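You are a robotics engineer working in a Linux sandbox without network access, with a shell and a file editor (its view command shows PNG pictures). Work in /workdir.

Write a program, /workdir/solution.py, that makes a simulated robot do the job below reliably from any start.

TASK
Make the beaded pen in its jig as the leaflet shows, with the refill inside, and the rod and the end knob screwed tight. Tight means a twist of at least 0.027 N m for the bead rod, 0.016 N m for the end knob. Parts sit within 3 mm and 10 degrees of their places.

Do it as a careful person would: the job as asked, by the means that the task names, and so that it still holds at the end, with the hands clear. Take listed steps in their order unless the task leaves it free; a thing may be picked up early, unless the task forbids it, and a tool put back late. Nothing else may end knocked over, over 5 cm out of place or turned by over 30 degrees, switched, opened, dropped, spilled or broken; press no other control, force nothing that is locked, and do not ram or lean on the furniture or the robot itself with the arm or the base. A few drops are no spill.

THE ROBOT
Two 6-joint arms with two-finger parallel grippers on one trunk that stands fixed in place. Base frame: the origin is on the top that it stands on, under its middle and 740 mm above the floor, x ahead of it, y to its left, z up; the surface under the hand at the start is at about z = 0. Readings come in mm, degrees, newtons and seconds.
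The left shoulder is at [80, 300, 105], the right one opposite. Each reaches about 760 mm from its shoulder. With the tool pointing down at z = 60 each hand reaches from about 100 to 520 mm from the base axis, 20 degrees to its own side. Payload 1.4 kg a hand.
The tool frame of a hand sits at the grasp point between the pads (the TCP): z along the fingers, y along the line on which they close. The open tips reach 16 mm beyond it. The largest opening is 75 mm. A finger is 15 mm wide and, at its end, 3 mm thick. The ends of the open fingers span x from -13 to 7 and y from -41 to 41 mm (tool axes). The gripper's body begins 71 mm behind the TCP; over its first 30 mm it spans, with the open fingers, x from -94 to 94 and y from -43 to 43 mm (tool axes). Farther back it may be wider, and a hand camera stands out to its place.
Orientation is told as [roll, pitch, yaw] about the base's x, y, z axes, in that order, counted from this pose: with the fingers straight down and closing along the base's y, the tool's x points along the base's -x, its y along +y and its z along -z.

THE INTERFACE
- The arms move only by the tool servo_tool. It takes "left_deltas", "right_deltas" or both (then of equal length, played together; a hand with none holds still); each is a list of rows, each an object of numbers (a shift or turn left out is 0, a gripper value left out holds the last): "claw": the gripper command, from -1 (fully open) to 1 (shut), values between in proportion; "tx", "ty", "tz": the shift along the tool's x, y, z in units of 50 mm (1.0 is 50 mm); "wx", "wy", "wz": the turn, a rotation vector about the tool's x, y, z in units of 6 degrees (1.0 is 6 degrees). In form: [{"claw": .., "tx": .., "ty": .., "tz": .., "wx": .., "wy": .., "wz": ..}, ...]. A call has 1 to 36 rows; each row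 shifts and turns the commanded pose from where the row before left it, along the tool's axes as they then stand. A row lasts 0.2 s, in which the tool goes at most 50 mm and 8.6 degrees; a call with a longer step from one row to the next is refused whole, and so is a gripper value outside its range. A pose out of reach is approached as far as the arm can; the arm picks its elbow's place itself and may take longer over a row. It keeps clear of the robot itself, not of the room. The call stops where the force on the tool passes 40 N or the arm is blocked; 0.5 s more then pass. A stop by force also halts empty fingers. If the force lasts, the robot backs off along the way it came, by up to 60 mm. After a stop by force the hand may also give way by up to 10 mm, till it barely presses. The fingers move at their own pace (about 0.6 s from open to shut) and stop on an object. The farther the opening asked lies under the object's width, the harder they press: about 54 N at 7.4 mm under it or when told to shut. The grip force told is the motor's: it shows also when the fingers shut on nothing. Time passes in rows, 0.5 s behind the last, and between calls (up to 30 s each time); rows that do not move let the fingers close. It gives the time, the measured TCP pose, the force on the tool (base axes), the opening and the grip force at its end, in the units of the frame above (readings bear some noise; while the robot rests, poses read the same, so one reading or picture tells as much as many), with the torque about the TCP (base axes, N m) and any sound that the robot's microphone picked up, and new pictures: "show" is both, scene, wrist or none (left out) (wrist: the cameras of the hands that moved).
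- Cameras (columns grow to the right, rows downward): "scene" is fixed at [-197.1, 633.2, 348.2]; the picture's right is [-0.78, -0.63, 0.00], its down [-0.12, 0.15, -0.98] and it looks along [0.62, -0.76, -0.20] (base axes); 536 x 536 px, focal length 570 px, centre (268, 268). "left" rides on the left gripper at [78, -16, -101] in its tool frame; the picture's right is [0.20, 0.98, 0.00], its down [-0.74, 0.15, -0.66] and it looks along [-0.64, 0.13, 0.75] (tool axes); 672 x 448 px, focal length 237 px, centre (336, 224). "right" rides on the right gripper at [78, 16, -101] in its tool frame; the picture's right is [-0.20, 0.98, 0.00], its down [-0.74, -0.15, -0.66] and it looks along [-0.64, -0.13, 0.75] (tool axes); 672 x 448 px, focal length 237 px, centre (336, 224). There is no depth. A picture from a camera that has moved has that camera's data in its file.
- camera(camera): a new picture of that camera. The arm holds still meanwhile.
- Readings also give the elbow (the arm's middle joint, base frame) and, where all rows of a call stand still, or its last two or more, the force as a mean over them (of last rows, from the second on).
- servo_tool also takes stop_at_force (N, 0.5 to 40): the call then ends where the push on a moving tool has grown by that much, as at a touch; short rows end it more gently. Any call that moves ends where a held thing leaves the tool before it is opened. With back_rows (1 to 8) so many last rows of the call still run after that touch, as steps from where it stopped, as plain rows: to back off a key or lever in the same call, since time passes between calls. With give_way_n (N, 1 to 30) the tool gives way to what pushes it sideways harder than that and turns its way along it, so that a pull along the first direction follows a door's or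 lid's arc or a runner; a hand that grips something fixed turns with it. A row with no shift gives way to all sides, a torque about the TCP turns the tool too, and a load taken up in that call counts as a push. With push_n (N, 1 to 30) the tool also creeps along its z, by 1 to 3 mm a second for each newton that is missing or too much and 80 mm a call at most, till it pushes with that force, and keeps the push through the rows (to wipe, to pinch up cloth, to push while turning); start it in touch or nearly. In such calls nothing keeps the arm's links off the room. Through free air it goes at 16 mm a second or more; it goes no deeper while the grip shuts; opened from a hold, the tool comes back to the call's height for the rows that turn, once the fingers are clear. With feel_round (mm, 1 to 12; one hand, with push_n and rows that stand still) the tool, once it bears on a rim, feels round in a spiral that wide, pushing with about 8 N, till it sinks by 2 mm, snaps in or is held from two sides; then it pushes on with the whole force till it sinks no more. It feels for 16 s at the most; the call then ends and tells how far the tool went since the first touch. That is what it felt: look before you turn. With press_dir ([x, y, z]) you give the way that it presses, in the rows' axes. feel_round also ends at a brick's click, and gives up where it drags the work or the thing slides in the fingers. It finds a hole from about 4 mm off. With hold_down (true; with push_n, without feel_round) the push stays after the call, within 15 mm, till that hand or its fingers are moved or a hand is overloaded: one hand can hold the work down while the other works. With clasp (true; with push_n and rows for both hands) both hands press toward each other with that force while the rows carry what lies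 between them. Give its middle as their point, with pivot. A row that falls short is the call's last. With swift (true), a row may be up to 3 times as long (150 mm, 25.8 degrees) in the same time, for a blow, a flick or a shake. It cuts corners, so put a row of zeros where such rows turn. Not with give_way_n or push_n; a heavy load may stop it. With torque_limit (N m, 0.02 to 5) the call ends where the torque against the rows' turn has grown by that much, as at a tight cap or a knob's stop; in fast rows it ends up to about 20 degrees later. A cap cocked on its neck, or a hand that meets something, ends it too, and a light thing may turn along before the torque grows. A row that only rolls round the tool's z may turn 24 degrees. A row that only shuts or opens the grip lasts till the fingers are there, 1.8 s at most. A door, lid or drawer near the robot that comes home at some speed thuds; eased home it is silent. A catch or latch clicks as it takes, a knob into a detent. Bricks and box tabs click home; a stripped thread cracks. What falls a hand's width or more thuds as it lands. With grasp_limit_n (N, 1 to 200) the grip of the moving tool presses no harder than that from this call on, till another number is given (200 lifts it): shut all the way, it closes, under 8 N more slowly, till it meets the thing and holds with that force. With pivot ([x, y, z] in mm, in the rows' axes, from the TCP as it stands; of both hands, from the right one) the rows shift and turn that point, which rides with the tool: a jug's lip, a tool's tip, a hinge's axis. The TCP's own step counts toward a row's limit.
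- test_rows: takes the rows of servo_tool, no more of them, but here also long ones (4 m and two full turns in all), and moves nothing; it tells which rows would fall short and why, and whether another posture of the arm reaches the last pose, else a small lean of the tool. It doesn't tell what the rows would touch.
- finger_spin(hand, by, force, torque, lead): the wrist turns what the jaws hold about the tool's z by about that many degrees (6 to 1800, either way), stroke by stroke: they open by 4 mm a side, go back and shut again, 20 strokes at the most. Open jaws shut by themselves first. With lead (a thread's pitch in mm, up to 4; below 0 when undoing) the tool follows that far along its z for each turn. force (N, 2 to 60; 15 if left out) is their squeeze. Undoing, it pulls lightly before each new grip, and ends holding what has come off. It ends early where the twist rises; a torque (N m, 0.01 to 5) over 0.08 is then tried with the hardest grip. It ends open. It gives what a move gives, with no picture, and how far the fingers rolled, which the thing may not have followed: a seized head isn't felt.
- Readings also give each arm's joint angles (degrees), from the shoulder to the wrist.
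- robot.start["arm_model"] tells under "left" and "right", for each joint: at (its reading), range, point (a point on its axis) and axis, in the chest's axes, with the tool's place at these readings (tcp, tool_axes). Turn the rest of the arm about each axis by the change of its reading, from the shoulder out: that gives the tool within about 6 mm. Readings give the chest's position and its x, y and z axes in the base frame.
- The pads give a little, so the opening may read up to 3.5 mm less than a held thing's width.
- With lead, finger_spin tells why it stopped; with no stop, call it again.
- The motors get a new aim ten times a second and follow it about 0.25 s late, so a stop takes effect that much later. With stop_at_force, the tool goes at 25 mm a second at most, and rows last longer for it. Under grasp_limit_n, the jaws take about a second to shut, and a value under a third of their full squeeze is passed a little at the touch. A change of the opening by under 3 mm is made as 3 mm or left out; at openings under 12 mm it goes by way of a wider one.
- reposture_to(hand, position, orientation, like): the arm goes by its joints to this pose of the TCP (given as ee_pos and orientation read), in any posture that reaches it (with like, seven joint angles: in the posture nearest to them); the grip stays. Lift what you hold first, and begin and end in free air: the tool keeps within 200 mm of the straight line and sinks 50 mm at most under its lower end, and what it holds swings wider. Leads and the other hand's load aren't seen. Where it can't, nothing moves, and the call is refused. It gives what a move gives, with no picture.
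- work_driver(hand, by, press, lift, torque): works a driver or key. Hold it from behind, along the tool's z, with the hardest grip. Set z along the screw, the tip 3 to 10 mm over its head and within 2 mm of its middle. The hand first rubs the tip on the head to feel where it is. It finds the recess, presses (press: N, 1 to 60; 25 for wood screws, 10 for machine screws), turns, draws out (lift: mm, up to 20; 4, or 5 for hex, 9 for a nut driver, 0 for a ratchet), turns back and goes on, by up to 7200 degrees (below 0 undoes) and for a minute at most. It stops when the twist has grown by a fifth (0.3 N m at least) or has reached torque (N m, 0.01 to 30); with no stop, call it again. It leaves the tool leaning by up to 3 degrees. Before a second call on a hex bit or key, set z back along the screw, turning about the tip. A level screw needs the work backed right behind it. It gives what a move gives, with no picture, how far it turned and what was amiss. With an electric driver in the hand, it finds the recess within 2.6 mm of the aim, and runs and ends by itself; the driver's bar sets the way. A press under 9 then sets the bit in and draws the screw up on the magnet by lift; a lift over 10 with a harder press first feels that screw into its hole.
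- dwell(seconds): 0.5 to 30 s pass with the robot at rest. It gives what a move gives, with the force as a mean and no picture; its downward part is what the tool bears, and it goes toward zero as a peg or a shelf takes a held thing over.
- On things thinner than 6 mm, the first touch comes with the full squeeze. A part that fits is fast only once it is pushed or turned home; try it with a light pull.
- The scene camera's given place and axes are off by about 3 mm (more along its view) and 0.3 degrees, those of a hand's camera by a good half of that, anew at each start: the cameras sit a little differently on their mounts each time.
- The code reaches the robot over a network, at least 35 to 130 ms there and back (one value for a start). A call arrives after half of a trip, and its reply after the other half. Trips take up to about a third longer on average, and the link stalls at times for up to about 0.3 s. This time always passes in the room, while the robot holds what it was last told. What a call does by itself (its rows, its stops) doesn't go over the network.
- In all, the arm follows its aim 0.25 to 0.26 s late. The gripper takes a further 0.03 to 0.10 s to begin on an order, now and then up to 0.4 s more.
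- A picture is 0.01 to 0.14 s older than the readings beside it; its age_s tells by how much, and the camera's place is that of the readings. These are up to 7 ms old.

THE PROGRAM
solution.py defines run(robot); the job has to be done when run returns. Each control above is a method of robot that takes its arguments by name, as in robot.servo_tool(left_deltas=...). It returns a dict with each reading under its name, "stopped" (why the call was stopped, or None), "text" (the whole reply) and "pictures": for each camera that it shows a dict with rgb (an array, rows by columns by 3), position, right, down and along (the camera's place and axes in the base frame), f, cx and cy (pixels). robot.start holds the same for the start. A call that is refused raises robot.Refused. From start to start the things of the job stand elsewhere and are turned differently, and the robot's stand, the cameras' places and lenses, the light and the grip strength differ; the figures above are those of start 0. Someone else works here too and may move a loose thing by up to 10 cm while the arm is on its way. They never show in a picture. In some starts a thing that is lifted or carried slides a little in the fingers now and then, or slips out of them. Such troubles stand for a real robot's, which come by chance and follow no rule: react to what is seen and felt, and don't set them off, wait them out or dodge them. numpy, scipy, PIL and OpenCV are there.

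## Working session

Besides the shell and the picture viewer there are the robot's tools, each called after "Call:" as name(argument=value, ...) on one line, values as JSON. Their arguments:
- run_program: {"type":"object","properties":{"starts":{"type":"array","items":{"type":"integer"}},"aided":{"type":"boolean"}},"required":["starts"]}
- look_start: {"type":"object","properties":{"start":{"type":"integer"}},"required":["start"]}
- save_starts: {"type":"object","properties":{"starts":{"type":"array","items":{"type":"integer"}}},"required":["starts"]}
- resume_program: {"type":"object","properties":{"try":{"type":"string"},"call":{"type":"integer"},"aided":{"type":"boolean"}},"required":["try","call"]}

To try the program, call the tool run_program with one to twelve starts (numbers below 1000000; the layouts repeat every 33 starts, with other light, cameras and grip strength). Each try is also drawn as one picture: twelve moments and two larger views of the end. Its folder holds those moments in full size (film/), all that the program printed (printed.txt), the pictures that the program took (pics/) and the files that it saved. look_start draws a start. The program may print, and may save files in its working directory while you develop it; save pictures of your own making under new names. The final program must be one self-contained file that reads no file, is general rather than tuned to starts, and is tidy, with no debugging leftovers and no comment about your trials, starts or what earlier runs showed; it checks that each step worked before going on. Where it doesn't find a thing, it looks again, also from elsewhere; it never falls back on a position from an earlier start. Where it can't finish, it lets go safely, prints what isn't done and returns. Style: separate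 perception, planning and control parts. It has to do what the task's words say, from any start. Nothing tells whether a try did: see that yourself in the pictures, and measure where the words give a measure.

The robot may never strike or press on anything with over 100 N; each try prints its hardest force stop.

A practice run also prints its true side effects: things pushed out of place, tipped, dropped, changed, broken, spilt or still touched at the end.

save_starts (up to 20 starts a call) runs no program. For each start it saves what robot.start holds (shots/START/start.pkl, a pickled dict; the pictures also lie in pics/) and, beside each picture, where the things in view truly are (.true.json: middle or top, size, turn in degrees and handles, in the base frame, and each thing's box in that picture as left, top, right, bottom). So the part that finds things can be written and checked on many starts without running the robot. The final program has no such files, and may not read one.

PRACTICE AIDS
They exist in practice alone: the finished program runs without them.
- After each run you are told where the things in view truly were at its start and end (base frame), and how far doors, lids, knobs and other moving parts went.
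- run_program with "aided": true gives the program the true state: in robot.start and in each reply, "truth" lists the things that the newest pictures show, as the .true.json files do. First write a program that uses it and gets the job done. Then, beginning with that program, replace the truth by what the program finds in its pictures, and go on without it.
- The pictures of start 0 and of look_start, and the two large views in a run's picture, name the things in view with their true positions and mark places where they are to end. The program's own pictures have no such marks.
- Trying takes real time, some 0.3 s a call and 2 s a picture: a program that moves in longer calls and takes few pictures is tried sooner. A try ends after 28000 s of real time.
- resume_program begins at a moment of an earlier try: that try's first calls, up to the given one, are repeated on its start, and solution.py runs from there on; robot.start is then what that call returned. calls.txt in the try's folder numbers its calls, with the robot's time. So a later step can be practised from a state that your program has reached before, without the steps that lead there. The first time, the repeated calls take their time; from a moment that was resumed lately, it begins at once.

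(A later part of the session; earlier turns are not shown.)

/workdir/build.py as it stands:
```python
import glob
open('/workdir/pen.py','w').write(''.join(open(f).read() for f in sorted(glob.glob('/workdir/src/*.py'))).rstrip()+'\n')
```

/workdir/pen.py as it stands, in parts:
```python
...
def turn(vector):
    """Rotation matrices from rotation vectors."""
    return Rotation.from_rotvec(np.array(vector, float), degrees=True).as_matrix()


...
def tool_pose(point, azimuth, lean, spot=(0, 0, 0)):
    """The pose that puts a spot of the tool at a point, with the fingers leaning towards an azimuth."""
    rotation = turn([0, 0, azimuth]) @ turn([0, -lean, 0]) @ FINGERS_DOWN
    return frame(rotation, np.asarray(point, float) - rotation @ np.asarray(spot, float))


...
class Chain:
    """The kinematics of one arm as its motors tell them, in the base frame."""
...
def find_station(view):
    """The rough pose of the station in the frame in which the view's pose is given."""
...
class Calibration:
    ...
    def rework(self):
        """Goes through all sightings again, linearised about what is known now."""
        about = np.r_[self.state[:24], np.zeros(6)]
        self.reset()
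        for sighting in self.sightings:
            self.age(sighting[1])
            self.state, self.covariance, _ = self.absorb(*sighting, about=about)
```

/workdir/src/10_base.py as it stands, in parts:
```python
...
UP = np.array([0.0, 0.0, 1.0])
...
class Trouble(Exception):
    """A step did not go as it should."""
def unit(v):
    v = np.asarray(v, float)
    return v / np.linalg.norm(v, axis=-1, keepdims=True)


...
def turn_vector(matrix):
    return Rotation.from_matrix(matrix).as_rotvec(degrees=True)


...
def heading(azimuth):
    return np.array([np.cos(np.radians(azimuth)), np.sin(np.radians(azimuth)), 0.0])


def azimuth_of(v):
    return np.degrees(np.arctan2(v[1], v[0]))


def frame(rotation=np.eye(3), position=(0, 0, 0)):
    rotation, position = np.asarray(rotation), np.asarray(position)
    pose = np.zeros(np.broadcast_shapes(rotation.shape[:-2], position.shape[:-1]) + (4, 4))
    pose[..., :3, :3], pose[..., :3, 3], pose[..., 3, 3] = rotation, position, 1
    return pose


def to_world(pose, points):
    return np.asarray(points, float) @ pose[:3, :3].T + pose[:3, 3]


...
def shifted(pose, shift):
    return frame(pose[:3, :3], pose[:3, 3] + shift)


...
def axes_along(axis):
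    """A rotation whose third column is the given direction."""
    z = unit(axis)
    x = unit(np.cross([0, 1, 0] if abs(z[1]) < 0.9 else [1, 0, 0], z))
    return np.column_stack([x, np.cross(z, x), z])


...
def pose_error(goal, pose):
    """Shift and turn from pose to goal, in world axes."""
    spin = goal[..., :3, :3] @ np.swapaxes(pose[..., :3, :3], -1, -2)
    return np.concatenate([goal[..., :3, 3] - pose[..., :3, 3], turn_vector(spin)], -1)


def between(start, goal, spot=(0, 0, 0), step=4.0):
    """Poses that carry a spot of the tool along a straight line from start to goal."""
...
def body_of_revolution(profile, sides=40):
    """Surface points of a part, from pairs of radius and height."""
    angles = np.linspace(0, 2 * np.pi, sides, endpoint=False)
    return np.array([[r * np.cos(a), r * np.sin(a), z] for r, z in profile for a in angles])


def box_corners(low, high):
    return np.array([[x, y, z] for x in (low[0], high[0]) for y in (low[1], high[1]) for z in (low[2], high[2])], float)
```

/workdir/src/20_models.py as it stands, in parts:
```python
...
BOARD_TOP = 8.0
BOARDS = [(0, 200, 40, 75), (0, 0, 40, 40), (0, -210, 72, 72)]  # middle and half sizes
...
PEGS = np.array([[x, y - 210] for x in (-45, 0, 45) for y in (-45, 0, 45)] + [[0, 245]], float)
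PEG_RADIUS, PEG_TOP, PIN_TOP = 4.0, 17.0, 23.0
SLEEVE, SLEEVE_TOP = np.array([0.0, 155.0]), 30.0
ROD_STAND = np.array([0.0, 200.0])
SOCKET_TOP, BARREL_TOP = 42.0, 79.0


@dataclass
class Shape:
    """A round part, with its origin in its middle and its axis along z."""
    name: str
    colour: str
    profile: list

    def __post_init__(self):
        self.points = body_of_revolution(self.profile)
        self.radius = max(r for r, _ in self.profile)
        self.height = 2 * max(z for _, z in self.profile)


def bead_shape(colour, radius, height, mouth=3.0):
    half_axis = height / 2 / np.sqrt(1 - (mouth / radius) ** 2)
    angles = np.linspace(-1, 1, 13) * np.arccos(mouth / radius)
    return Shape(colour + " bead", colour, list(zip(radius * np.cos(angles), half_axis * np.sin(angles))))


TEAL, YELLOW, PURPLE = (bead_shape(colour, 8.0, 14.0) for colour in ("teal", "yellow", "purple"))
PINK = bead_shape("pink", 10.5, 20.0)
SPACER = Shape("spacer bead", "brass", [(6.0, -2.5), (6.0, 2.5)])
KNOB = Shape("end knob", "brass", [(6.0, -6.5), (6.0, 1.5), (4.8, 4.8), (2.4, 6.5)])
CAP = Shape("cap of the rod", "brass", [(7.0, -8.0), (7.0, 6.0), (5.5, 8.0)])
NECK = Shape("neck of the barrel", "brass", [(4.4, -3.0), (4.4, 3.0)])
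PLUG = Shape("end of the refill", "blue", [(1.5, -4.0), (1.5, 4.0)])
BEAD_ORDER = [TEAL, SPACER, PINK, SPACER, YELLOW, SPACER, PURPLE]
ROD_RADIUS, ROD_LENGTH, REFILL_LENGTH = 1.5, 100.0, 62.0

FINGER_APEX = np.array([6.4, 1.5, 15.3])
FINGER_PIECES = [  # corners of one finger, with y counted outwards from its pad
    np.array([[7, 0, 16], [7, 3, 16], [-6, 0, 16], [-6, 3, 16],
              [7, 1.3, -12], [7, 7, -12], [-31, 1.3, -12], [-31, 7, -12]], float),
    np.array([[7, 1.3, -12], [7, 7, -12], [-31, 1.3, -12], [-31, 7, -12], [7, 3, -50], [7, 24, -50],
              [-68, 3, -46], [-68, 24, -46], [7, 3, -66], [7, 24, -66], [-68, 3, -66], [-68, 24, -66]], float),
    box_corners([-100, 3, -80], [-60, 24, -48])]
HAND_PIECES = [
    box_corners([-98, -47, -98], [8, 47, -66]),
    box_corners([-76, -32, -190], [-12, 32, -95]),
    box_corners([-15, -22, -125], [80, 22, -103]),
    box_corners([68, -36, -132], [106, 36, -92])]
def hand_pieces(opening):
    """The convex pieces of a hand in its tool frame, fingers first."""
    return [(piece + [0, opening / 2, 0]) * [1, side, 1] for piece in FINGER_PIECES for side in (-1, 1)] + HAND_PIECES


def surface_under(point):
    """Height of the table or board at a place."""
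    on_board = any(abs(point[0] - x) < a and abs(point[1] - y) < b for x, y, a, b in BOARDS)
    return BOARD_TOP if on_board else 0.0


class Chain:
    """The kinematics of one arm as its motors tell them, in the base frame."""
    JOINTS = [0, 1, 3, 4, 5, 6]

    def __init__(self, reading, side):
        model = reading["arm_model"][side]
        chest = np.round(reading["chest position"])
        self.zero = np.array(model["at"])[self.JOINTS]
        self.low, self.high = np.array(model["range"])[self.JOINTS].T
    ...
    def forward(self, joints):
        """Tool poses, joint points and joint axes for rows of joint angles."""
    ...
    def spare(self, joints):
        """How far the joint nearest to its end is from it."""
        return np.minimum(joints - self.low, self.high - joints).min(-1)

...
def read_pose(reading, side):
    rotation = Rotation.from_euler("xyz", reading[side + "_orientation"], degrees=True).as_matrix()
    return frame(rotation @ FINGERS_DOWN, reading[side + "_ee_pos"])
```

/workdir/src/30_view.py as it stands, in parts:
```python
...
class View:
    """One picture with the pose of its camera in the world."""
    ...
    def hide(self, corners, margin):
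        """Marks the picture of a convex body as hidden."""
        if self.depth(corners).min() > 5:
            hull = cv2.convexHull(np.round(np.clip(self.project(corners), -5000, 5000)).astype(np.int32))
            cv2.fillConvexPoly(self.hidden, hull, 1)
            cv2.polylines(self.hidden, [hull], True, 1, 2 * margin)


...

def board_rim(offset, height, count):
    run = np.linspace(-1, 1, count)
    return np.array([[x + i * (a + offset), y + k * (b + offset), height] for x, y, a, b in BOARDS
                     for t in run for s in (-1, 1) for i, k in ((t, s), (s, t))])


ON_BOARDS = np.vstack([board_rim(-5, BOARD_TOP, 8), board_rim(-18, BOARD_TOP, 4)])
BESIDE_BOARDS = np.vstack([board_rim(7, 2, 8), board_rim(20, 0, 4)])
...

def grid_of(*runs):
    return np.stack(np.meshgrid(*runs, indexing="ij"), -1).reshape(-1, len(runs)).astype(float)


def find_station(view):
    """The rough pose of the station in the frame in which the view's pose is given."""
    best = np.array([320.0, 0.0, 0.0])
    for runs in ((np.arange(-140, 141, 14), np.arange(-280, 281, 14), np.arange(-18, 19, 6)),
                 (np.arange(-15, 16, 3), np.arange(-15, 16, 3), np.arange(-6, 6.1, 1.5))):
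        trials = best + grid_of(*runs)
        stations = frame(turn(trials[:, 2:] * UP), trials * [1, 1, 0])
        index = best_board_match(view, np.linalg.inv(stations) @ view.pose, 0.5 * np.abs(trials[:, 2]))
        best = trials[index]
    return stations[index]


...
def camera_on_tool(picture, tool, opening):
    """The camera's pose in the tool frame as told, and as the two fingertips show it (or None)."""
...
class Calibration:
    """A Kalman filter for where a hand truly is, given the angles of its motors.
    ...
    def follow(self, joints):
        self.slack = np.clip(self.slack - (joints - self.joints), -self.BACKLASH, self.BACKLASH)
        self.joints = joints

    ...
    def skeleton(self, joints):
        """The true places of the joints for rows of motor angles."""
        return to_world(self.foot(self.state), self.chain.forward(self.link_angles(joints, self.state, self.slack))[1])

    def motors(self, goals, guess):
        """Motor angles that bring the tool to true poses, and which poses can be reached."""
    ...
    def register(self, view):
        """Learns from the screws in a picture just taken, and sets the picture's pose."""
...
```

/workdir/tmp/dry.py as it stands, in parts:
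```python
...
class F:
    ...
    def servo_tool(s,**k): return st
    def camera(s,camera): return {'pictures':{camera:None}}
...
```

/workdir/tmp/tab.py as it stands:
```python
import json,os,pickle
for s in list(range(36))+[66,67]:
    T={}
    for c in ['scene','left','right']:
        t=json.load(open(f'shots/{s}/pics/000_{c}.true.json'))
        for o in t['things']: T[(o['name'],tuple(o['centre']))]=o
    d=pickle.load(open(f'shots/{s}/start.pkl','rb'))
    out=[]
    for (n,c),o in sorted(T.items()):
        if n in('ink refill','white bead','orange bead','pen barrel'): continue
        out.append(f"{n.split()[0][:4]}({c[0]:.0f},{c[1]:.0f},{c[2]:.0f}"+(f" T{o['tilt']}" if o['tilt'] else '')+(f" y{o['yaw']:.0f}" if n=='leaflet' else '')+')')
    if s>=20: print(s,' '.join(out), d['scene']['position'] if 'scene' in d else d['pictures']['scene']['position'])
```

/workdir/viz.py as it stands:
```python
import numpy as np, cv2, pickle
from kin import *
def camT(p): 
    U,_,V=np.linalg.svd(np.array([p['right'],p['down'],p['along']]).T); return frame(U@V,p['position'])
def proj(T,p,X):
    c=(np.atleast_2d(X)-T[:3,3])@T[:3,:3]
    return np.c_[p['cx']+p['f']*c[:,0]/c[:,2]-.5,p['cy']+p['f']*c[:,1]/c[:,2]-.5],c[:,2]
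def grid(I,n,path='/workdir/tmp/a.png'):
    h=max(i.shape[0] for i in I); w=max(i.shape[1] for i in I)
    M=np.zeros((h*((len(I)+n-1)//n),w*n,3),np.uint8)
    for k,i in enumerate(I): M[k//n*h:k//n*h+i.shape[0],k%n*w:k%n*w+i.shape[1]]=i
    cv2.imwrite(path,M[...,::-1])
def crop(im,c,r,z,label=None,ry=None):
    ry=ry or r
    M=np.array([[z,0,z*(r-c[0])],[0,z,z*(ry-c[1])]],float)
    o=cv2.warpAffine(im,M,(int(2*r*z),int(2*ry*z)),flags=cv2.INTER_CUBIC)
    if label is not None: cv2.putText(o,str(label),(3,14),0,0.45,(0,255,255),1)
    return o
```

View /workdir/start0/pics/000_scene.png

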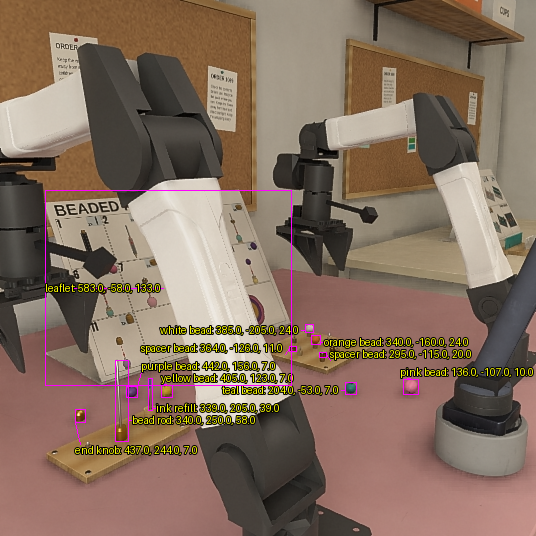

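View /workdir/start0/pics/000_left.png

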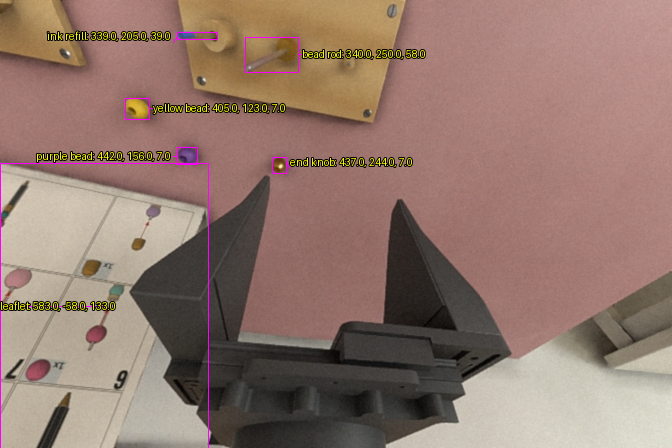

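```bash
cd /workdir && cat > tmp/v1.py <<'E'
import sys; sys.path.insert(0,'/workdir')
from viz import *
S=pickle.load(open('runs/008_start11/shots.pkl','rb'))
I=[s['pic']['rgb'] for s in S if s['tag']=='part']
print(len(I))
grid(I,3)
E
python3 tmp/v1.py
```

```text
7
```

View /workdir/tmp/a.png

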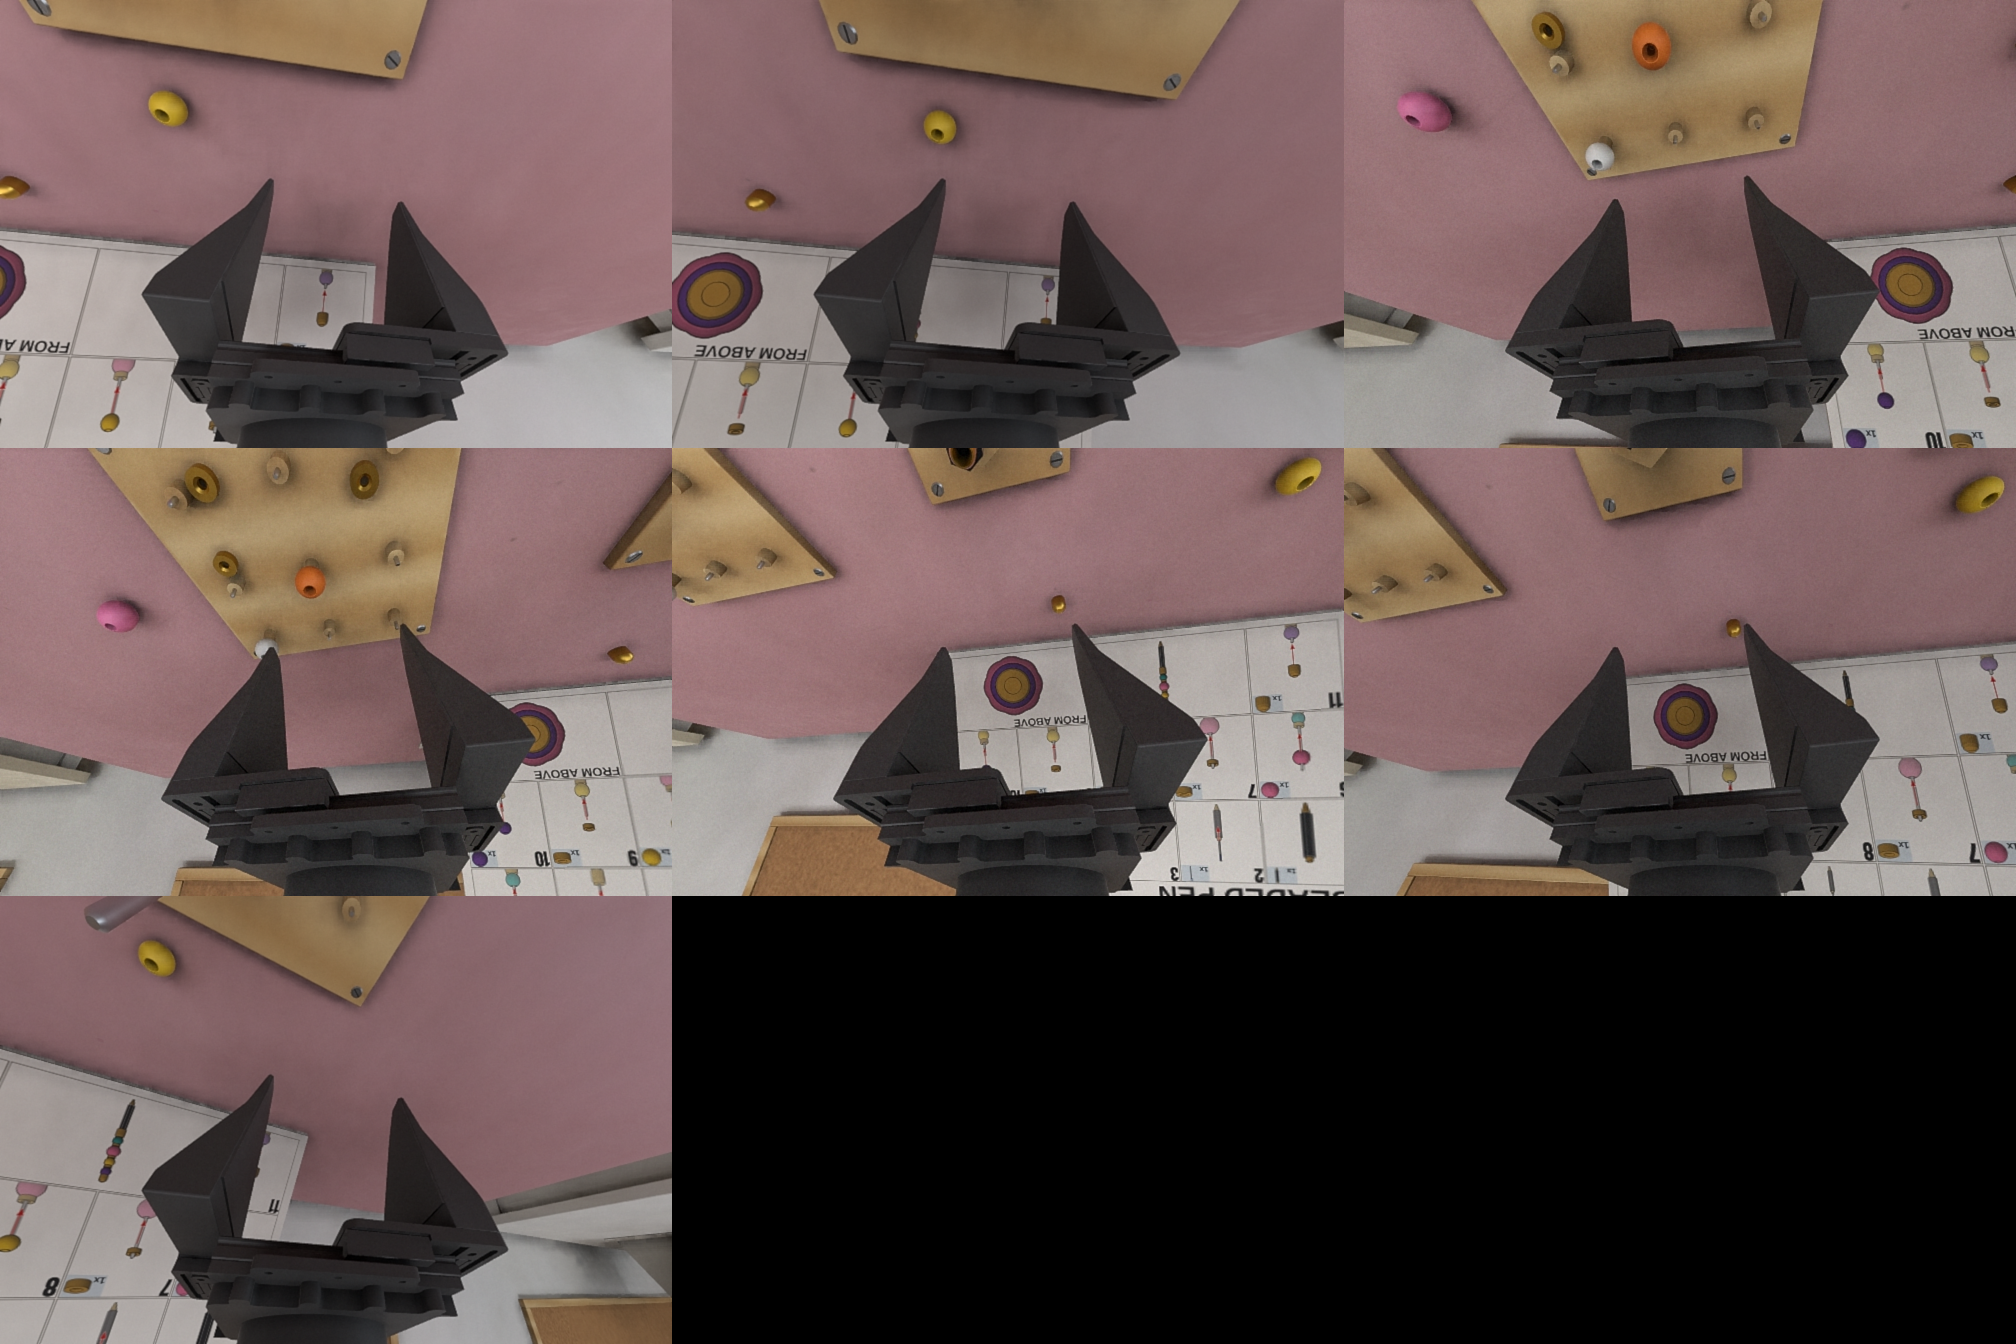

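```bash
cd /workdir && cat > tmp/v2.py <<'E'
import sys; sys.path.insert(0,'/workdir')
from pen import *
import pickle
np.set_printoptions(precision=1,suppress=True,linewidth=200)
st=pickle.load(open('shots/0/start.pkl','rb'))
print([k for k in st])
for h in ('left','right'):
    C=Chain(st,h); print(C.zero,C.low,C.high); print(C.points); print(C.axes); print(C.tool)
E
python3 tmp/v2.py; tail -20 runs/008_start11/calls.txt | cut -c1-250; ls runs/008_start11 runs/008_start11/film
```

```text
['stopped', 'text', 't', 'left_ee_pos', 'left_orientation', 'left_ft_force', 'left_wrist_torque', 'left_opening', 'left_grip_force', 'left_joint angles', 'left_elbow', 'right_ee_pos', 'right_orientation', 'right_ft_force', 'right_wrist_torque', 'right_opening', 'right_grip_force', 'right_joint angles', 'right_elbow', 'chest position', 'chest axes', 'pictures', 'arm_model']
[ 0.4 25.9 73.9 81.7 89.9  0.4] [-148.  -88.    2.  -88.    2. -118.] [173. 118. 175.  88. 178. 118.]
[[ 60.  300.   64.1]
 [ 80.  299.8 105. ]
 [195.3 299.  342.5]
 [446.9 297.3 360.1]
 [484.5 297.  285.1]
 [444.2 297.2 250.8]]
[[ 0.  0. -1.]
 [ 0.  1.  0.]
 [ 0.  1.  0.]
 [ 0.  1.  0.]
 [ 1. -0. -0.]
 [ 0.  0.  1.]]
[[ -1.    0.   -0.  396.8]
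 [  0.    1.   -0.  296.9]
 [  0.   -0.   -1.  121. ]
 [  0.    0.    0.    1. ]]
[ 0.3 26.3 71.9 82.9 89.7  0.3] [-148.  -88.    2.  -88.    2. -118.] [173. 118. 175.  88. 178. 118.]
[[  60.  -300.    64.1]
 [  80.  -299.9  105. ]
 [ 197.1 -299.2  341.6]
 [ 448.2 -297.7  365.9]
 [ 486.2 -297.6  291.1]
 [ 445.9 -297.6  256.6]]
[[ 0.  0.  1.]
 [-0.  1.  0.]
 [-0.  1.  0.]
 [-0.  1.  0.]
 [-1. -0.  0.]
 [-0.  0. -1.]]
[[  -1.    -0.    -0.   399.2]
 [  -0.     1.     0.  -297. ]
 [   0.     0.    -1.   126.6]
 [   0.     0.     0.     1. ]]
57 91.2 s servo_tool
58 91.3 s camera
59 92.9 s servo_tool
60 97.7 s servo_tool
61 100.8 s servo_tool
62 102.2 s servo_tool
63 102.3 s camera
64 103.3 s servo_tool
65 103.4 s camera
66 104.8 s servo_tool
67 109.3 s servo_tool
68 110.3 s servo_tool
69 110.4 s camera
70 111.4 s servo_tool
71 111.5 s camera
72 112.8 s servo_tool
73 118.6 s servo_tool
74 121.4 s servo_tool
75 123.2 s servo_tool
76 123.3 s camera
runs/008_start11:
calls.txt
film
film.png
pics
printed.txt
shots.pkl
solution.py

runs/008_start11/film:
00_0s.png
01_13s.png
02_18s.png
03_30s.png
04_41s.png
05_54s.png
06_61s.png
07_75s.png
08_90s.png
09_103s.png
10_109s.png
11_123s.png
```

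```bash
cd /workdir && cat > src/50_planning.py <<'E'
# ======================================================================================
# Planning: clearance and paths
# ======================================================================================

ALL_ROUND = unit([v for v in grid_of(*[[-1, 0, 1]] * 3) if v.any()])


class Solid:
    """A convex body that tells how far points are from it."""

    def __init__(self, corners):
        self.corners = np.asarray(corners, float)
        self.normals = np.unique(np.vstack([ConvexHull(corners).equations[:, :3], ALL_ROUND]).round(4), axis=0)
        self.offsets = (self.corners @ self.normals.T).max(0)

    def distance(self, points):
        return (points @ self.normals.T - self.offsets).max(-1)


FINGER_SOLIDS = [Solid(piece) for piece in FINGER_PIECES]
HAND_SOLIDS = [Solid(piece) for piece in HAND_PIECES]


def hand_gaps(tools, opening, balls):
    """For each tool pose, how far the fingers and how far the rest of the hand stay from some balls."""
    local = (balls[:, :3] - tools[:, None, :3, 3]) @ tools[:, :3, :3]
    near = (np.abs(local - [3, 0, -87]) < np.array([103, 62, 103]) + FAR + balls[:, 3:]).all(-1)
    rows, columns = np.nonzero(near)
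    points = local[rows, columns]
    beside = np.column_stack([points[:, 0], np.abs(points[:, 1]) - opening / 2, points[:, 2]])
    gaps = np.full((2, len(tools)), FAR)
    for gap, solids, at in zip(gaps, (FINGER_SOLIDS, HAND_SOLIDS), (beside, points)):
        np.minimum.at(gap, rows, np.min([solid.distance(at) for solid in solids], 0) - balls[columns, 3])
    return gaps


def ball_gaps(moving, balls):
    """For each row of moving balls, how far they stay from the other balls."""
    a, b = moving[..., :3], balls[:, :3]
    squares = (a * a).sum(-1)[..., None] + (b * b).sum(-1) - 2 * a @ b.T
    return (np.sqrt(np.maximum(squares, 0)) - moving[..., 3:] - balls[:, 3]).min((1, 2))


def carried(tools, balls):
    """Balls that ride with a tool, for each of its poses."""
    places = balls[:, :3] @ np.swapaxes(tools[:, :3, :3], 1, 2) + tools[:, None, :3, 3]
    return np.concatenate([places, np.broadcast_to(balls[:, 3:], places.shape[:2] + (1,))], -1)


def link_balls(skeleton):
    """Balls along the links of an arm, for each row of joint places."""
    places = [skeleton[:, k] + share * (skeleton[:, k + 1] - skeleton[:, k])
              for k, count in ((1, 5), (2, 5), (3, 2), (4, 1)) for share in np.arange(count) / count]
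    places = np.stack(places, 1)
    return np.concatenate([places, np.full(places.shape[:2] + (1,), 46.0)], -1)


class Room:
    """What one arm has to keep clear of, as things stand now."""

    def __init__(self, scene, arm, other, opening=None, ignore=(), load=None):
        self.calibration, self.leaflet = arm.calibration, scene.leaflet
        self.opening = arm.opening if opening is None else opening
        self.load = arm.load if load is None else load
        self.corners = np.pad(np.vstack(hand_pieces(self.opening)), ((0, 0), (0, 1)))
        self.things = np.vstack([FIXTURES] + [part.balls() for part in scene.parts if part not in ignore])
        self.robot = np.vstack([other.balls(), np.r_[arm.calibration.skeleton(arm.joints)[0, 0], 75.0]])

    def gaps(self, joints):
        """For rows of motor angles: the gap at the fingertips and their load, and that of all the rest."""
        tools = self.calibration.tools(joints)
        links = link_balls(self.calibration.skeleton(joints))[:, 4:]
        corners = carried(tools, self.corners)[..., :3]
        fingers, hand = hand_gaps(tools, self.opening, self.things)
        fine = [fingers, (corners[..., 2] - surface_under(corners)).min(1)]
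        coarse = [hand, hand_gaps(tools, self.opening, self.robot).min(0) - 10, links[..., 2].min(1) - 70,
                  ball_gaps(links, self.robot[:-1]) - 10, ball_gaps(links, self.things[self.things[:, 2] > 60])]
        if self.leaflet:
            coarse += [self.leaflet.distance(corners).min(1) - 5, self.leaflet.distance(links[..., :3]).min(1) - 51,
                       hand_gaps(tools, self.opening, self.leaflet.edges).min(0) - 5]
        if self.load:
            load = carried(tools, self.load.balls())
            fine += [ball_gaps(load, self.things), (load[..., 2] - load[..., 3] - surface_under(load)).min(1)]
            coarse += [ball_gaps(load, self.robot)]
        return np.min(fine, 0), np.min(coarse, 0)

    def gap(self, joints):
        return np.minimum(*self.gaps(joints))


def joint_line(start, goal, step=1.5):
    count = int(np.abs(goal - start).max() / step) + 1
    return start + np.arange(1, count + 1)[:, None] / count * (goal - start)


def free_path(room, chain, start, goal, margin=18.0):
    """Motor angles that lead from start to goal through free air, by way of random stops if need be."""
    ends = np.array([start, goal])
    end_gaps = room.gap(ends)

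    def is_free(a, b):
        line = joint_line(a, b)
        away = np.abs(line[:, None] - ends).max(-1)
        return (room.gap(line) >= np.minimum(margin, (end_gaps - 1 + 0.5 * away).min(1))).all()

    def route(tree, index):
        return [] if index is None else [tree[index][0]] + route(tree, tree[index][1])

    def join(tree, joints):
        for index in np.argsort([np.abs(node - joints).sum() for node, _ in tree])[:2]:
            if is_free(tree[index][0], joints):
                tree.append((joints, index))
                return True
        return False

    random = np.random.default_rng(0)
    trees, stops = ([(start, None)], [(goal, None)]), [start, goal] if is_free(start, goal) else None
    for attempt in range(0 if stops else 400):
        width = min(1.0, 0.15 + attempt / 60)
        joints = start + random.random() * (goal - start) + width * random.normal([0, -12, -12, 0, 0, 0], 20)
        if chain.spare(joints) > 2 and room.gap(joints)[0] > margin and all([join(tree, joints) for tree in trees]):
            stops = route(trees[0], len(trees[0]) - 1)[::-1] + route(trees[1], len(trees[1]) - 1)[1:]
            break
    if not stops:
        raise Trouble("there is no free way for the arm")
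    legs = []
    while len(stops) > 1:
        reach = next(k for k in range(len(stops) - 1, 0, -1) if k == 1 or is_free(stops[0], stops[k]))
        legs.append(joint_line(stops[0], stops[reach]))
        stops = stops[reach:]
    return legs


E
cat > src/60_arm.py <<'E'
# ======================================================================================
# Control: the arms
# ======================================================================================

class Arm:
    """One arm: its readings, its camera and its moves, in true poses of the world frame."""

    def __init__(self, robot, side, scene):
        self.robot, self.side, self.scene = robot, side, scene
        self.chain = Chain(robot.start, side)
        self.calibration = Calibration(self.chain)
        self.other = self.load = None
        self.mounts = []
        self.read(robot.start)
        self.aim = self.joints

    def read(self, reading):
        self.reading = reading
        self.joints = self.chain.read(reading, self.side)
        self.opening = reading[self.side + "_opening"]
        self.calibration.follow(self.joints)

    @property
    def tool(self):
        return self.calibration.tools(self.joints)[0]

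    def balls(self):
        tool = self.tool[None]
        balls = [link_balls(self.calibration.skeleton(self.joints))[0], carried(tool, hand_balls(self.opening))[0]]
        return np.vstack(balls + ([carried(tool, self.load.balls())[0]] if self.load else []))

    def room(self, **changes):
        return Room(self.scene, self, self.other, **changes)

    def outward(self, point):
        """The azimuth from the arm's foot to a point."""
        return azimuth_of(np.asarray(point) - self.calibration.skeleton(self.joints)[0, 0])

    def solve(self, poses, spare=2.0):
        """Motor angles for a row of poses, and which of them keep off the ends of the joints."""
        poses = np.reshape(poses, (-1, 4, 4))
        guess = np.tile(Calibration.USUAL_JOINTS.astype(float), (len(poses), 1))
        guess[:, 0] = self.chain.axes[0, 2] * self.outward(poses[:, :3, 3])
        joints, reached = self.calibration.motors(poses, guess)
        return joints, reached & (self.chain.spare(joints) > spare)

    def take_in(self, picture):
        """A view from a picture of this hand's camera, with the hands hidden in it."""
        told, measured = camera_on_tool(picture, read_pose(self.reading, self.side), self.opening)
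        if measured is not None and self.opening > 74 and len(self.mounts) < 9:
            self.mounts.append(measured[:3, 3])
            self.calibration.mount = frame(told[:3, :3], np.median(self.mounts, 0))
        elif not self.mounts:
            self.calibration.mount = told
        view = View(picture, self.calibration.mount)
        for piece in hand_pieces(self.opening)[:7]:
            view.hide(piece, 2)
        view.side, view.tool = self.side, self.tool
        view.pose = view.tool @ self.calibration.mount
        return view

    def look(self):
        view = self.take_in(self.robot.camera(camera=self.side)["pictures"][self.side])
        self.calibration.register(view)
        for piece in hand_pieces(self.other.opening):
            view.hide(to_world(self.other.tool, piece), 2)
        return view

    def send(self, rows, **options):
        """Plays rows; tells whether they ran to their end."""
        for first in range(0, len(rows), 36):
            reply = self.robot.servo_tool(**{self.side + "_deltas": rows[first:first + 36]}, **options)
            self.read(reply)
            self.other.read(reply)
            if reply["stopped"] or np.abs(self.joints - self.aim).max() > 4 and first + 36 >= len(rows):
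                self.aim = self.joints
                return False
        return True

    def rows_along(self, path, speed, spin):
        """Rows that follow a path of motor angles, easing in and out, at mm and degrees a second."""
        path = np.vstack([self.aim, path])
        poses = self.chain.forward(path)[0]
        steps = pose_error(poses[1:], poses[:-1])
        times = np.max([np.linalg.norm(steps[:, :3], axis=1) / speed, np.linalg.norm(steps[:, 3:], axis=1) / spin,
                        np.abs(np.diff(path, axis=0)).max(1) / (1.5 * spin)], 0)
        clock = np.r_[0, np.cumsum(times + 1e-9)]
        count = int(clock[-1] / 0.2) + (3 if clock[-1] > 0.6 else 1)
        shares = np.minimum(np.minimum(np.arange(count), np.arange(count)[::-1]) + 1, 3 if count > 5 else 1)
        marks = np.r_[0, np.cumsum(shares)] / shares.sum() * clock[-1]
        poses = self.chain.forward(np.column_stack([np.interp(marks, clock, column) for column in path.T]))[0]
        moves = np.linalg.inv(poses[:-1]) @ poses[1:]
        values = np.hstack([moves[:, :3, 3] / 50, turn_vector(moves[:, :3, :3]) / 6])
        self.aim = path[-1]
        return [dict(zip(("tx", "ty", "tz", "wx", "wy", "wz"), row)) for row in values.tolist()]

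    def travel(self, joints, opening=None):
        """Goes through free air to some motor angles, setting the fingers on the way."""
        wider = self.opening if opening is None else max(opening, self.opening)
        legs = free_path(self.room(opening=wider), self.chain, self.joints, joints)
        rows = [row for leg in legs for row in self.rows_along(leg, 130 if self.load else 190, 36)]
        if opening is not None:
            rows[0]["claw"] = 1 - opening / 37.5
        if not self.send(rows + [{}] * max(0, 4 - len(rows))):
            raise Trouble("the %s arm was stopped on its way" % self.side)

    def glide(self, poses, speed=40.0, **options):
        """Follows a row of poses; tells whether it came to their end."""
        joints, reached = self.solve(poses, 0.5)
        if not reached.all():
            raise Trouble("a place is out of the %s arm's reach" % self.side)
        return self.send(self.rows_along(joints, speed, 36), **options)

    def slide(self, goal, spot=(0, 0, 0), speed=40.0, **options):
        return self.glide(between(self.calibration.tools(self.aim)[0], goal, spot), speed, **options)

    def settle(self, goal, spot=(0, 0, 0), tolerance=0.4, tries=4):
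        """Nudges the command until a spot of the tool is where it would be at the goal; tells the miss."""
        for attempt in range(tries + 1):
            miss = to_world(goal, spot) - to_world(self.tool, spot)
            if np.linalg.norm(miss) < tolerance or attempt == tries:
                return miss
            wanted = self.solve(shifted(self.tool, miss))[0][0]
            self.send(self.rows_along(self.aim + 0.8 * (wanted - self.joints), 40, 36))

    def fingers(self, opening, force=None):
        """Opens the fingers to a width, or shuts them with a force."""
        options = {} if force is None else {"grasp_limit_n": force}
        self.send([{"claw": 1 - opening / 37.5}, {}], **options)
        return self.opening


E
python3 - <<'E'
import re
p='/workdir/src/20_models.py'; s=open(p).read()
a=s.index('PEG_RADIUS, PEG_TOP'); b=s.index('FINGER_APEX =')
s=s[:a]+'''PEG_RADIUS, PEG_TOP, PIN_TOP = 4.0, 17.0, 23.0
SLEEVE, SLEEVE_TOP = np.array([0.0, 155.0]), 30.0
ROD_STAND = np.array([0.0, 200.0])
SOCKET_TOP, BARREL_TOP = 42.0, 79.0
FAR = 40.0  # gaps wider than this are not told apart


def column_of_balls(radius, low, high, x=0.0, y=0.0):
    return np.array([[x, y, z, radius] for z in np.linspace(low, high, int((high - low) / max(radius, 3)) + 2)])


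def ring_of_balls(reach, z, radius, x=0.0, y=0.0):
    return np.array([np.r_[reach * heading(azimuth) + [x, y, z], radius] for azimuth in range(0, 360, 45)])


def board_rim(offset, height, count):
    run = np.linspace(-1, 1, count)
    return np.array([[x + i * (a + offset), y + k * (b + offset), height] for x, y, a, b in BOARDS
                     for t in run for s in (-1, 1) for i, k in ((t, s), (s, t))])


FIXTURES = np.vstack(
    [balls for x, y in PEGS for balls in (column_of_balls(PEG_RADIUS, 10, PEG_TOP - PEG_RADIUS, x, y),
                                          ring_of_balls(PEG_RADIUS - 1, PEG_TOP - 1, 1, x, y),
                                          column_of_balls(1.3, PEG_TOP + 2, PIN_TOP - 1.3, x, y))]
    + [np.pad(board_rim(-2, BOARD_TOP - 2, 20), ((0, 0), (0, 1)), constant_values=2),
       column_of_balls(9, 10, SLEEVE_TOP - 6, *SLEEVE), column_of_balls(15, 10, SOCKET_TOP - 10),
       column_of_balls(7, SOCKET_TOP, BARREL_TOP - 7)])


@dataclass(eq=False)
class Shape:
    """A round part about the z axis: its outline as pairs of radius and height, and balls that cover it."""
    name: str
    colour: str
    profile: list
    balls: np.ndarray

    def __post_init__(self):
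        self.points = body_of_revolution(self.profile)
        self.radius = max(r for r, _ in self.profile)
        self.height = np.ptp([z for _, z in self.profile])


@dataclass(eq=False)
class Part:
    """A shape at a place: in the world, or in the tool frame while a hand holds it."""
    shape: Shape
    place: np.ndarray
    axis: np.ndarray = field(default_factory=UP.copy)

    @property
    def pose(self):
        return frame(axes_along(self.axis), self.place)

    def at(self, height):
        return self.place + height * self.axis

    def moved(self, pose):
        return Part(self.shape, to_world(pose, self.place), pose[:3, :3] @ self.axis)

    def balls(self):
        return np.column_stack([to_world(self.pose, self.shape.balls[:, :3]), self.shape.balls[:, 3]])


@dataclass
class Scene:
    parts: list = field(default_factory=list)
    leaflet: object = None


def bead_shape(colour, radius, height, mouth=3.0):
    half_axis = height / 2 / np.sqrt(1 - (mouth / radius) ** 2)
    angles = np.linspace(-1, 1, 13) * np.arccos(mouth / radius)
    profile = list(zip(radius * np.cos(angles), half_axis * np.sin(angles)))
    return Shape(colour + " bead", colour, profile, np.array([[0, 0, 0, radius]]))


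TEAL, YELLOW, PURPLE = (bead_shape(colour, 8.0, 14.0) for colour in ("teal", "yellow", "purple"))
PINK = bead_shape("pink", 10.5, 20.0)
SPACER = Shape("spacer bead", "brass", [(6.0, -2.5), (6.0, 2.5)], ring_of_balls(3.6, 0, 2.5))
KNOB = Shape("end knob", "brass", [(6.0, -6.5), (6.0, 1.5), (4.8, 4.8), (2.4, 6.5)], column_of_balls(6, -0.5, 0.5))
ROD_RADIUS, ROD_LENGTH, REFILL_LENGTH = 1.5, 100.0, 62.0
ROD = Shape("bead rod", "brass", [(7.0, 0.0), (7.0, 14.0), (5.5, 16.0)],
            np.vstack([column_of_balls(7, 7, 10), column_of_balls(1.6, 18, ROD_LENGTH - 1.5)]))
REFILL = Shape("refill", "blue", [(1.5, 54.0), (1.5, 62.0)], column_of_balls(1.6, 1.6, REFILL_LENGTH - 1.5))
BEAD_ORDER = [TEAL, SPACER, PINK, SPACER, YELLOW, SPACER, PURPLE]

'''+s[b:]
a=s.index('def surface_under'); b=s.index('class Chain')
s=s[:a]+'''def hand_balls(opening):
    """Balls that cover a hand in its tool frame."""
    half = np.array([[0, opening / 2, 8, 11], [-10, opening / 2 + 3, -10, 20], [-28, opening / 2 + 10, -40, 38],
                     [-20, 20, -80, 42], [-72, 20, -76, 44]], float)
    middle = [[-44, 0, -130, 42], [-44, 0, -170, 42], [30, 0, -114, 30], [88, 0, -112, 42]]
    return np.vstack([half, half * [1, -1, 1, 1], middle])


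def surface_under(points):
    """Height of the table or board at some places."""
    boards = np.array(BOARDS)
    return BOARD_TOP * (np.abs(np.asarray(points)[..., None, :2] - boards[:, :2]) < boards[:, 2:]).all(-1).any(-1)


'''+s[b:]
s=s.replace('''def box_corners''','''def box_corners''')
open(p,'w').write(s)
p='/workdir/src/30_view.py'; s=open(p).read()
a=s.index('def board_rim'); b=s.index('ON_BOARDS =')
s=s[:a]+s[b:]
a=s.index('def grid_of'); b=s.index('def find_station')
g=s[a:b]; s=s[:a]+s[b:]
open(p,'w').write(s)
p='/workdir/src/10_base.py'; s=open(p).read()
s=s.replace('def box_corners',g+'def box_corners').replace('return np.degrees(np.arctan2(v[1], v[0]))','return np.degrees(np.arctan2(v[..., 1], v[..., 0]))')
open(p,'w').write(s)
E
python3 build.py && python3 -c "import pen; print(pen.FIXTURES.shape)"; python3 tmp/tab.py 2>/dev/null | head -40
```

```text
(372, 4)
20 bead(340,250,58) end(266,335,6 T90) leaf(570,-80,133 y-88) purp(413,9,7) spac(344,-130,11) spac(345,-196,11) spac(377,-174,11) teal(224,37,7) [-429.1  893.5  536.1]
21 bead(340,200,58) end(345,-30,15) leaf(617,-42,133 y-85) pink(312,-113,10) purp(264,40,7) spac(325,-170,11) spac(353,-251,11) spac(375,-182,11) teal(328,-347,7) yell(441,165,7) [ 91.4 161.1 979.3]
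22 bead(340,150,58) end(246,-19,7) leaf(582,46,133 y-82) pink(421,-182,10) purp(297,28,7) spac(294,-229,11) spac(327,-227,11) spac(334,-295,11) teal(209,-41,7) yell(419,-20,7 T60) [  125.7 -1158.6   423.1]
23 bead(290,200,58) end(210,88,7) leaf(604,45,133 y-83) pink(304,100,10 T79) purp(174,66,7) spac(273,-243,11) spac(274,-180,11) spac(332,-182,11) teal(433,-156,7) yell(359,-115,7) [ 127.8  -96.8 1009.8]
24 bead(290,250,58) end(398,222,7) leaf(561,120,133 y-80) pink(290,-283,10 T180) purp(362,98,7) spac(245,-205,20) spac(254,-110,14 T47) spac(333,-171,14 T90) teal(330,-70,7) yell(283,142,7) [ 147.2 -769.6  417.4]
25 bead(290,150,58) end(308,197,15) leaf(604,-63,133 y-87) pink(418,28,10) purp(230,-370,7 T80) spac(250,-289,11) spac(264,-221,11) spac(294,-292,11) yell(255,48,7) [-270.9 -632.7  471.8]
26 bead(340,200,58) leaf(650,23,133 y-96) pink(220,66,10) purp(475,10,7) spac(306,-240,11) spac(354,-254,11) teal(216,-94,7) yell(363,-299,7) [-536.3 -725.9  543.5]
27 bead(340,200,58) end(319,245,15) leaf(640,77,133 y-102) pink(361,-335,10) purp(266,161,7) spac(302,-175,11) spac(310,-258,11) spac(340,-243,11) teal(427,-131,7) yell(316,-78,7 T120) [-124.7 -744.5  344.4]
28 bead(290,200,58) end(232,6,7) leaf(514,86,133 y-90) pink(179,-99,10) purp(367,-101,7) spac(245,-210,20) spac(272,-244,11) spac(301,-165,11) teal(196,-34,7) yell(388,9,7) [ 1.000e-01 -3.540e+01  9.888e+02]
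29 bead(340,150,58) end(260,40,7) leaf(587,41,133 y-87) pink(451,-53,10) purp(437,-117,7) spac(306,-248,11) spac(313,-293,11) spac(353,-219,11) teal(233,-244,7) yell(281,-42,7) [ 104.3  -25.  1007.1]
30 bead(290,150,58) end(162,61,7) leaf(549,41,133 y-72) pink(431,-260,10) purp(198,-289,7) spac(258,-219,11) spac(262,-293,11) teal(236,-139,7) yell(340,-174,7) [  191.9 -1202.2   533.7]
31 bead(340,250,58) end(211,-22,7) leaf(616,96,133 y-83) pink(242,-137,10) purp(333,128,7 T80) spac(306,-170,11) spac(350,-196,11) spac(375,-162,11) teal(464,-76,7) yell(341,-13,7) [  84.9 -225.8  933. ]
32 bead(340,200,58) end(211,-19,7) leaf(593,80,133 y-106) pink(348,-34,18) purp(388,70,7) spac(318,-178,11) spac(368,-178,11) teal(421,-184,7) yell(471,-210,7) [-379.  -359.3  530.7]
33 bead(340,250,58) end(437,244,7) leaf(583,-58,133 y-96) pink(136,-107,10 T57) purp(442,156,7) spac(295,-115,20) spac(308,-167,11) spac(364,-126,11) teal(204,-53,7) yell(405,123,7) [ 28.2 103.8 957.9]
34 bead(290,150,58) end(434,-23,7) leaf(584,-154,133 y-93) pink(429,-180,10) purp(270,23,7) spac(254,-256,11) spac(286,-228,11) spac(299,-296,11) teal(164,-331,7) yell(163,-85,7) [-194.2  451.5  738.2]
35 bead(340,300,58) end(258,160,7) leaf(643,29,133 y-92) pink(405,74,10) purp(220,-93,7) spac(304,-80,11) spac(328,-154,11) spac(373,-88,11) teal(348,62,15) yell(380,-14,7) [ 49.7  50.8 952.3]
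66 bead(340,250,58) end(437,244,7) leaf(583,-58,133 y-96) pink(136,-107,10 T57) purp(442,156,7) spac(295,-115,20) spac(364,-126,11) teal(204,-53,7) yell(405,123,7) [-194.   636.9  341.7]
67 bead(290,150,58) end(434,-23,7) leaf(584,-154,133 y-93) pink(429,-180,10) purp(270,23,7) spac(254,-256,11) spac(286,-228,11) spac(299,-296,11) teal(164,-331,7) yell(163,-85,7) [-189.6  453.7  740.5]
```

```bash
cd /workdir && cat > lab.py <<'E'
"""dev helpers around pen.py"""
import sys,os,pickle,time; sys.path.insert(0,'/workdir')
import pen
from pen import *
np.set_printoptions(precision=2,suppress=True,linewidth=220)
NAMES={'teal bead':TEAL,'yellow bead':YELLOW,'purple bead':PURPLE,'pink bead':PINK,'spacer bead':SPACER,'end knob':KNOB,'white bead':TEAL,'orange bead':TEAL}
class Tap:
    """counts calls, keeps the truth"""
    def __init__(s,robot):
        s._r=robot; s.start=dict(robot.start); s.Refused=robot.Refused; s.n=0; s.truth=robot.start.get('truth'); s.last=robot.start
    def __getattr__(s,k):
        if k.startswith('_'): raise AttributeError(k)
        f=getattr(s._r,k)
        def g(**kw):
            r=f(**kw); s.n+=1
            if r.get('truth'): s.truth=r['truth']
            if k!='camera':
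                s.last=r
                t=r['text']
                if r.get('stopped') or any(w in t for w in ('short','hear','sound','click','thud','crack')): print('   [%d %s] %s'%(s.n,k,t[:t.find('\nt:')][:300].replace('\n',' | ')))
            return r
        return g
    def __getstate__(s): return {'n':s.n,'truth':s.truth}
    def __setstate__(s,d): s.__dict__.update(d)
def things(t):
    if isinstance(t,dict):
        if 'things' in t: return t['things']
        return [x for v in t.values() for x in things(v)]
    return list(t or [])
def keep(view,tag):
    os.makedirs('views',exist_ok=True)
    n=len(os.listdir('views'))
    d=dict(view.__dict__); d['rgb']=view.rgb.astype(np.uint8); d['hidden']=np.packbits(view.hidden)
    pickle.dump(d,open('views/%03d_%s.pkl'%(n,tag),'wb'))
    return view
def load_view(p):
    d=pickle.load(open(p,'rb')); v=View.__new__(View); v.__dict__.update(d); v.rgb=v.rgb.astype(np.float32)
    v.hidden=np.unpackbits(d['hidden']).reshape(v.rgb.shape[:2]); return v
def views(run,pat='*'):
    import glob
    return [load_view(p) for p in sorted(glob.glob('/workdir/runs/%s/views/*%s*.pkl'%(run,pat)))]
E
cat > solution.py <<'E'
import sys; sys.path.insert(0,'/workdir')
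from lab import *
class Lf(Solid):
    def __init__(s,pose):
        c=to_world(pose,[[x,y,z] for y in(-210,210) for x,z in((-96,0),(-96,12),(96,0),(96,265),(60,265))])
        Solid.__init__(s,c); s.edges=np.array([np.r_[c[i]+t*(c[k]-c[i]),0] for i,k in((1,4),(6,9),(4,9)) for t in np.linspace(0,1,20)])
def setup(robot):
    R=Tap(robot); scene=Scene(); A={h:Arm(R,h,scene) for h in('left','right')}
    L,Rt=A['left'],A['right']; L.other=Rt; Rt.other=L
    T=things(robot.start['truth']); 
    for h,a in A.items():
        sg=1 if h=='left' else -1
        a.take_in(robot.start['pictures'][h])
        a.slide(tool_pose([375,300*sg,150],0,3),speed=100); a.slide(tool_pose([240,210*sg,195],-25*sg,10),speed=150)
    v=L.take_in(R.camera(camera='left')['pictures']['left']); st=find_station(v); print('station',st[:3,3],turn_vector(st[:3,:3]))
    rod=[t for t in T if t['name']=='bead rod'][0]; O=np.array(rod['centre'])*[1,1,0]-[0,200,0]; print('true',O)
    for a in A.values(): a.calibration.placement=np.linalg.inv(st)
    for t in T:
        c=np.array(t['centre'])-O
        if t['name'] in NAMES: scene.parts.append(Part(NAMES[t['name']],c))
        if t['name']=='leaflet': scene.leaflet=Lf(frame(turn([0,0,t['yaw']+90]),c*[1,1,0]))
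    scene.parts+=[Part(ROD,np.r_[ROD_STAND,8]),Part(REFILL,np.r_[SLEEVE,8])]
    for h,a in A.items():
        sg=1 if h=='left' else -1
        print(h,keep(a.look(),'cal').screws)
        for p,az,ln in(([-90,110*sg,170],-45*sg,12),([-130,250*sg,150],0,0),([-60,280*sg,150],-50*sg,10),([-20,150*sg,170],-10*sg,20),([-140,130*sg,110],-10*sg,-5)):
            p=np.array(p,float); 
            q,ok=a.solve(tool_pose(p,az,ln))
            if not ok[0] or a.room().gap(q)[0]<15: print('skip',p); continue
            a.travel(q[0]); T0=a.tool; v=keep(a.look(),'cal'); print(h,v.screws,pose_error(v.tool,T0))
        a.calibration.rework()
        a.travel(a.solve(tool_pose(np.array([220,330*sg,180])-O,0,10))[0][0])
    return R,scene,A,O
def view_at(a,target,dist,off,azs,leans,tag):
    # target appears at tool spot
    C=[(az,ln) for az in azs for ln in leans]
    P=np.array([tool_pose(target,a.outward(target)+az,ln,[off,0,dist]) for az,ln in C])
    q,ok=a.solve(P); g=a.room().gap(q); good=np.flatnonzero(ok&(g>8))
    if not len(good): print('no view',tag); return
    a.travel(q[good[0]]); T0=a.tool; v=keep(a.look(),tag); print(tag,C[good[0]],v.screws,pose_error(v.tool,T0)); return v
def run(robot):
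    R,scene,A,O=setup(robot)
    L,Rt=A['left'],A['right']
    pickle.dump((R,scene,A,O),open('state_%d.pkl'%R.n,'wb'))
    t0=time.time()
    for tag,tg,leans in(('neck',[0,0,70],(45,40,30)),('necktop',[0,0,79],(0,5,10)),('socket',[0,0,40],(45,40,30)),('cap',[0,200,18],(50,40,30)),('rodtip',[0,200,100],(45,30)),('refill',[0,155,55],(45,30)),('sleeve',[0,155,25],(45,30))):
        view_at(L,np.array(tg,float),-25,40,(0,20,-20,40,-40),leans,tag) or view_at(L,np.array(tg,float),-10,50,(0,20,-20,40,-40),leans,tag) or view_at(L,np.array(tg,float),30,50,(0,20,-20,40,-40),leans,tag)
    L.travel(L.solve(tool_pose(np.array([220,330,180])-O,0,10))[0][0])
    for p in scene.parts:
        if p.shape in(KNOB,SPACER,PINK,PURPLE):
            a=L if p.place[1]+O[1]>0 else Rt
            view_at(a,p.place,0,40,(0,20,-20,40,-40),(50,40,30),p.shape.name.split()[0]) or view_at(a,p.place,20,50,(0,20,-20,40,-40),(50,40,30),p.shape.name.split()[0])
            view_at(a,p.place,45,30,(0,20,-20,40,-40),(-10,0,10),p.shape.name.split()[0]+'top')
            a.travel(a.solve(tool_pose(np.array([220,330*(1 if a is L else -1),180])-O,0,10))[0][0])
    print('cpu',time.process_time())
E
```

```text
(no output)
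```

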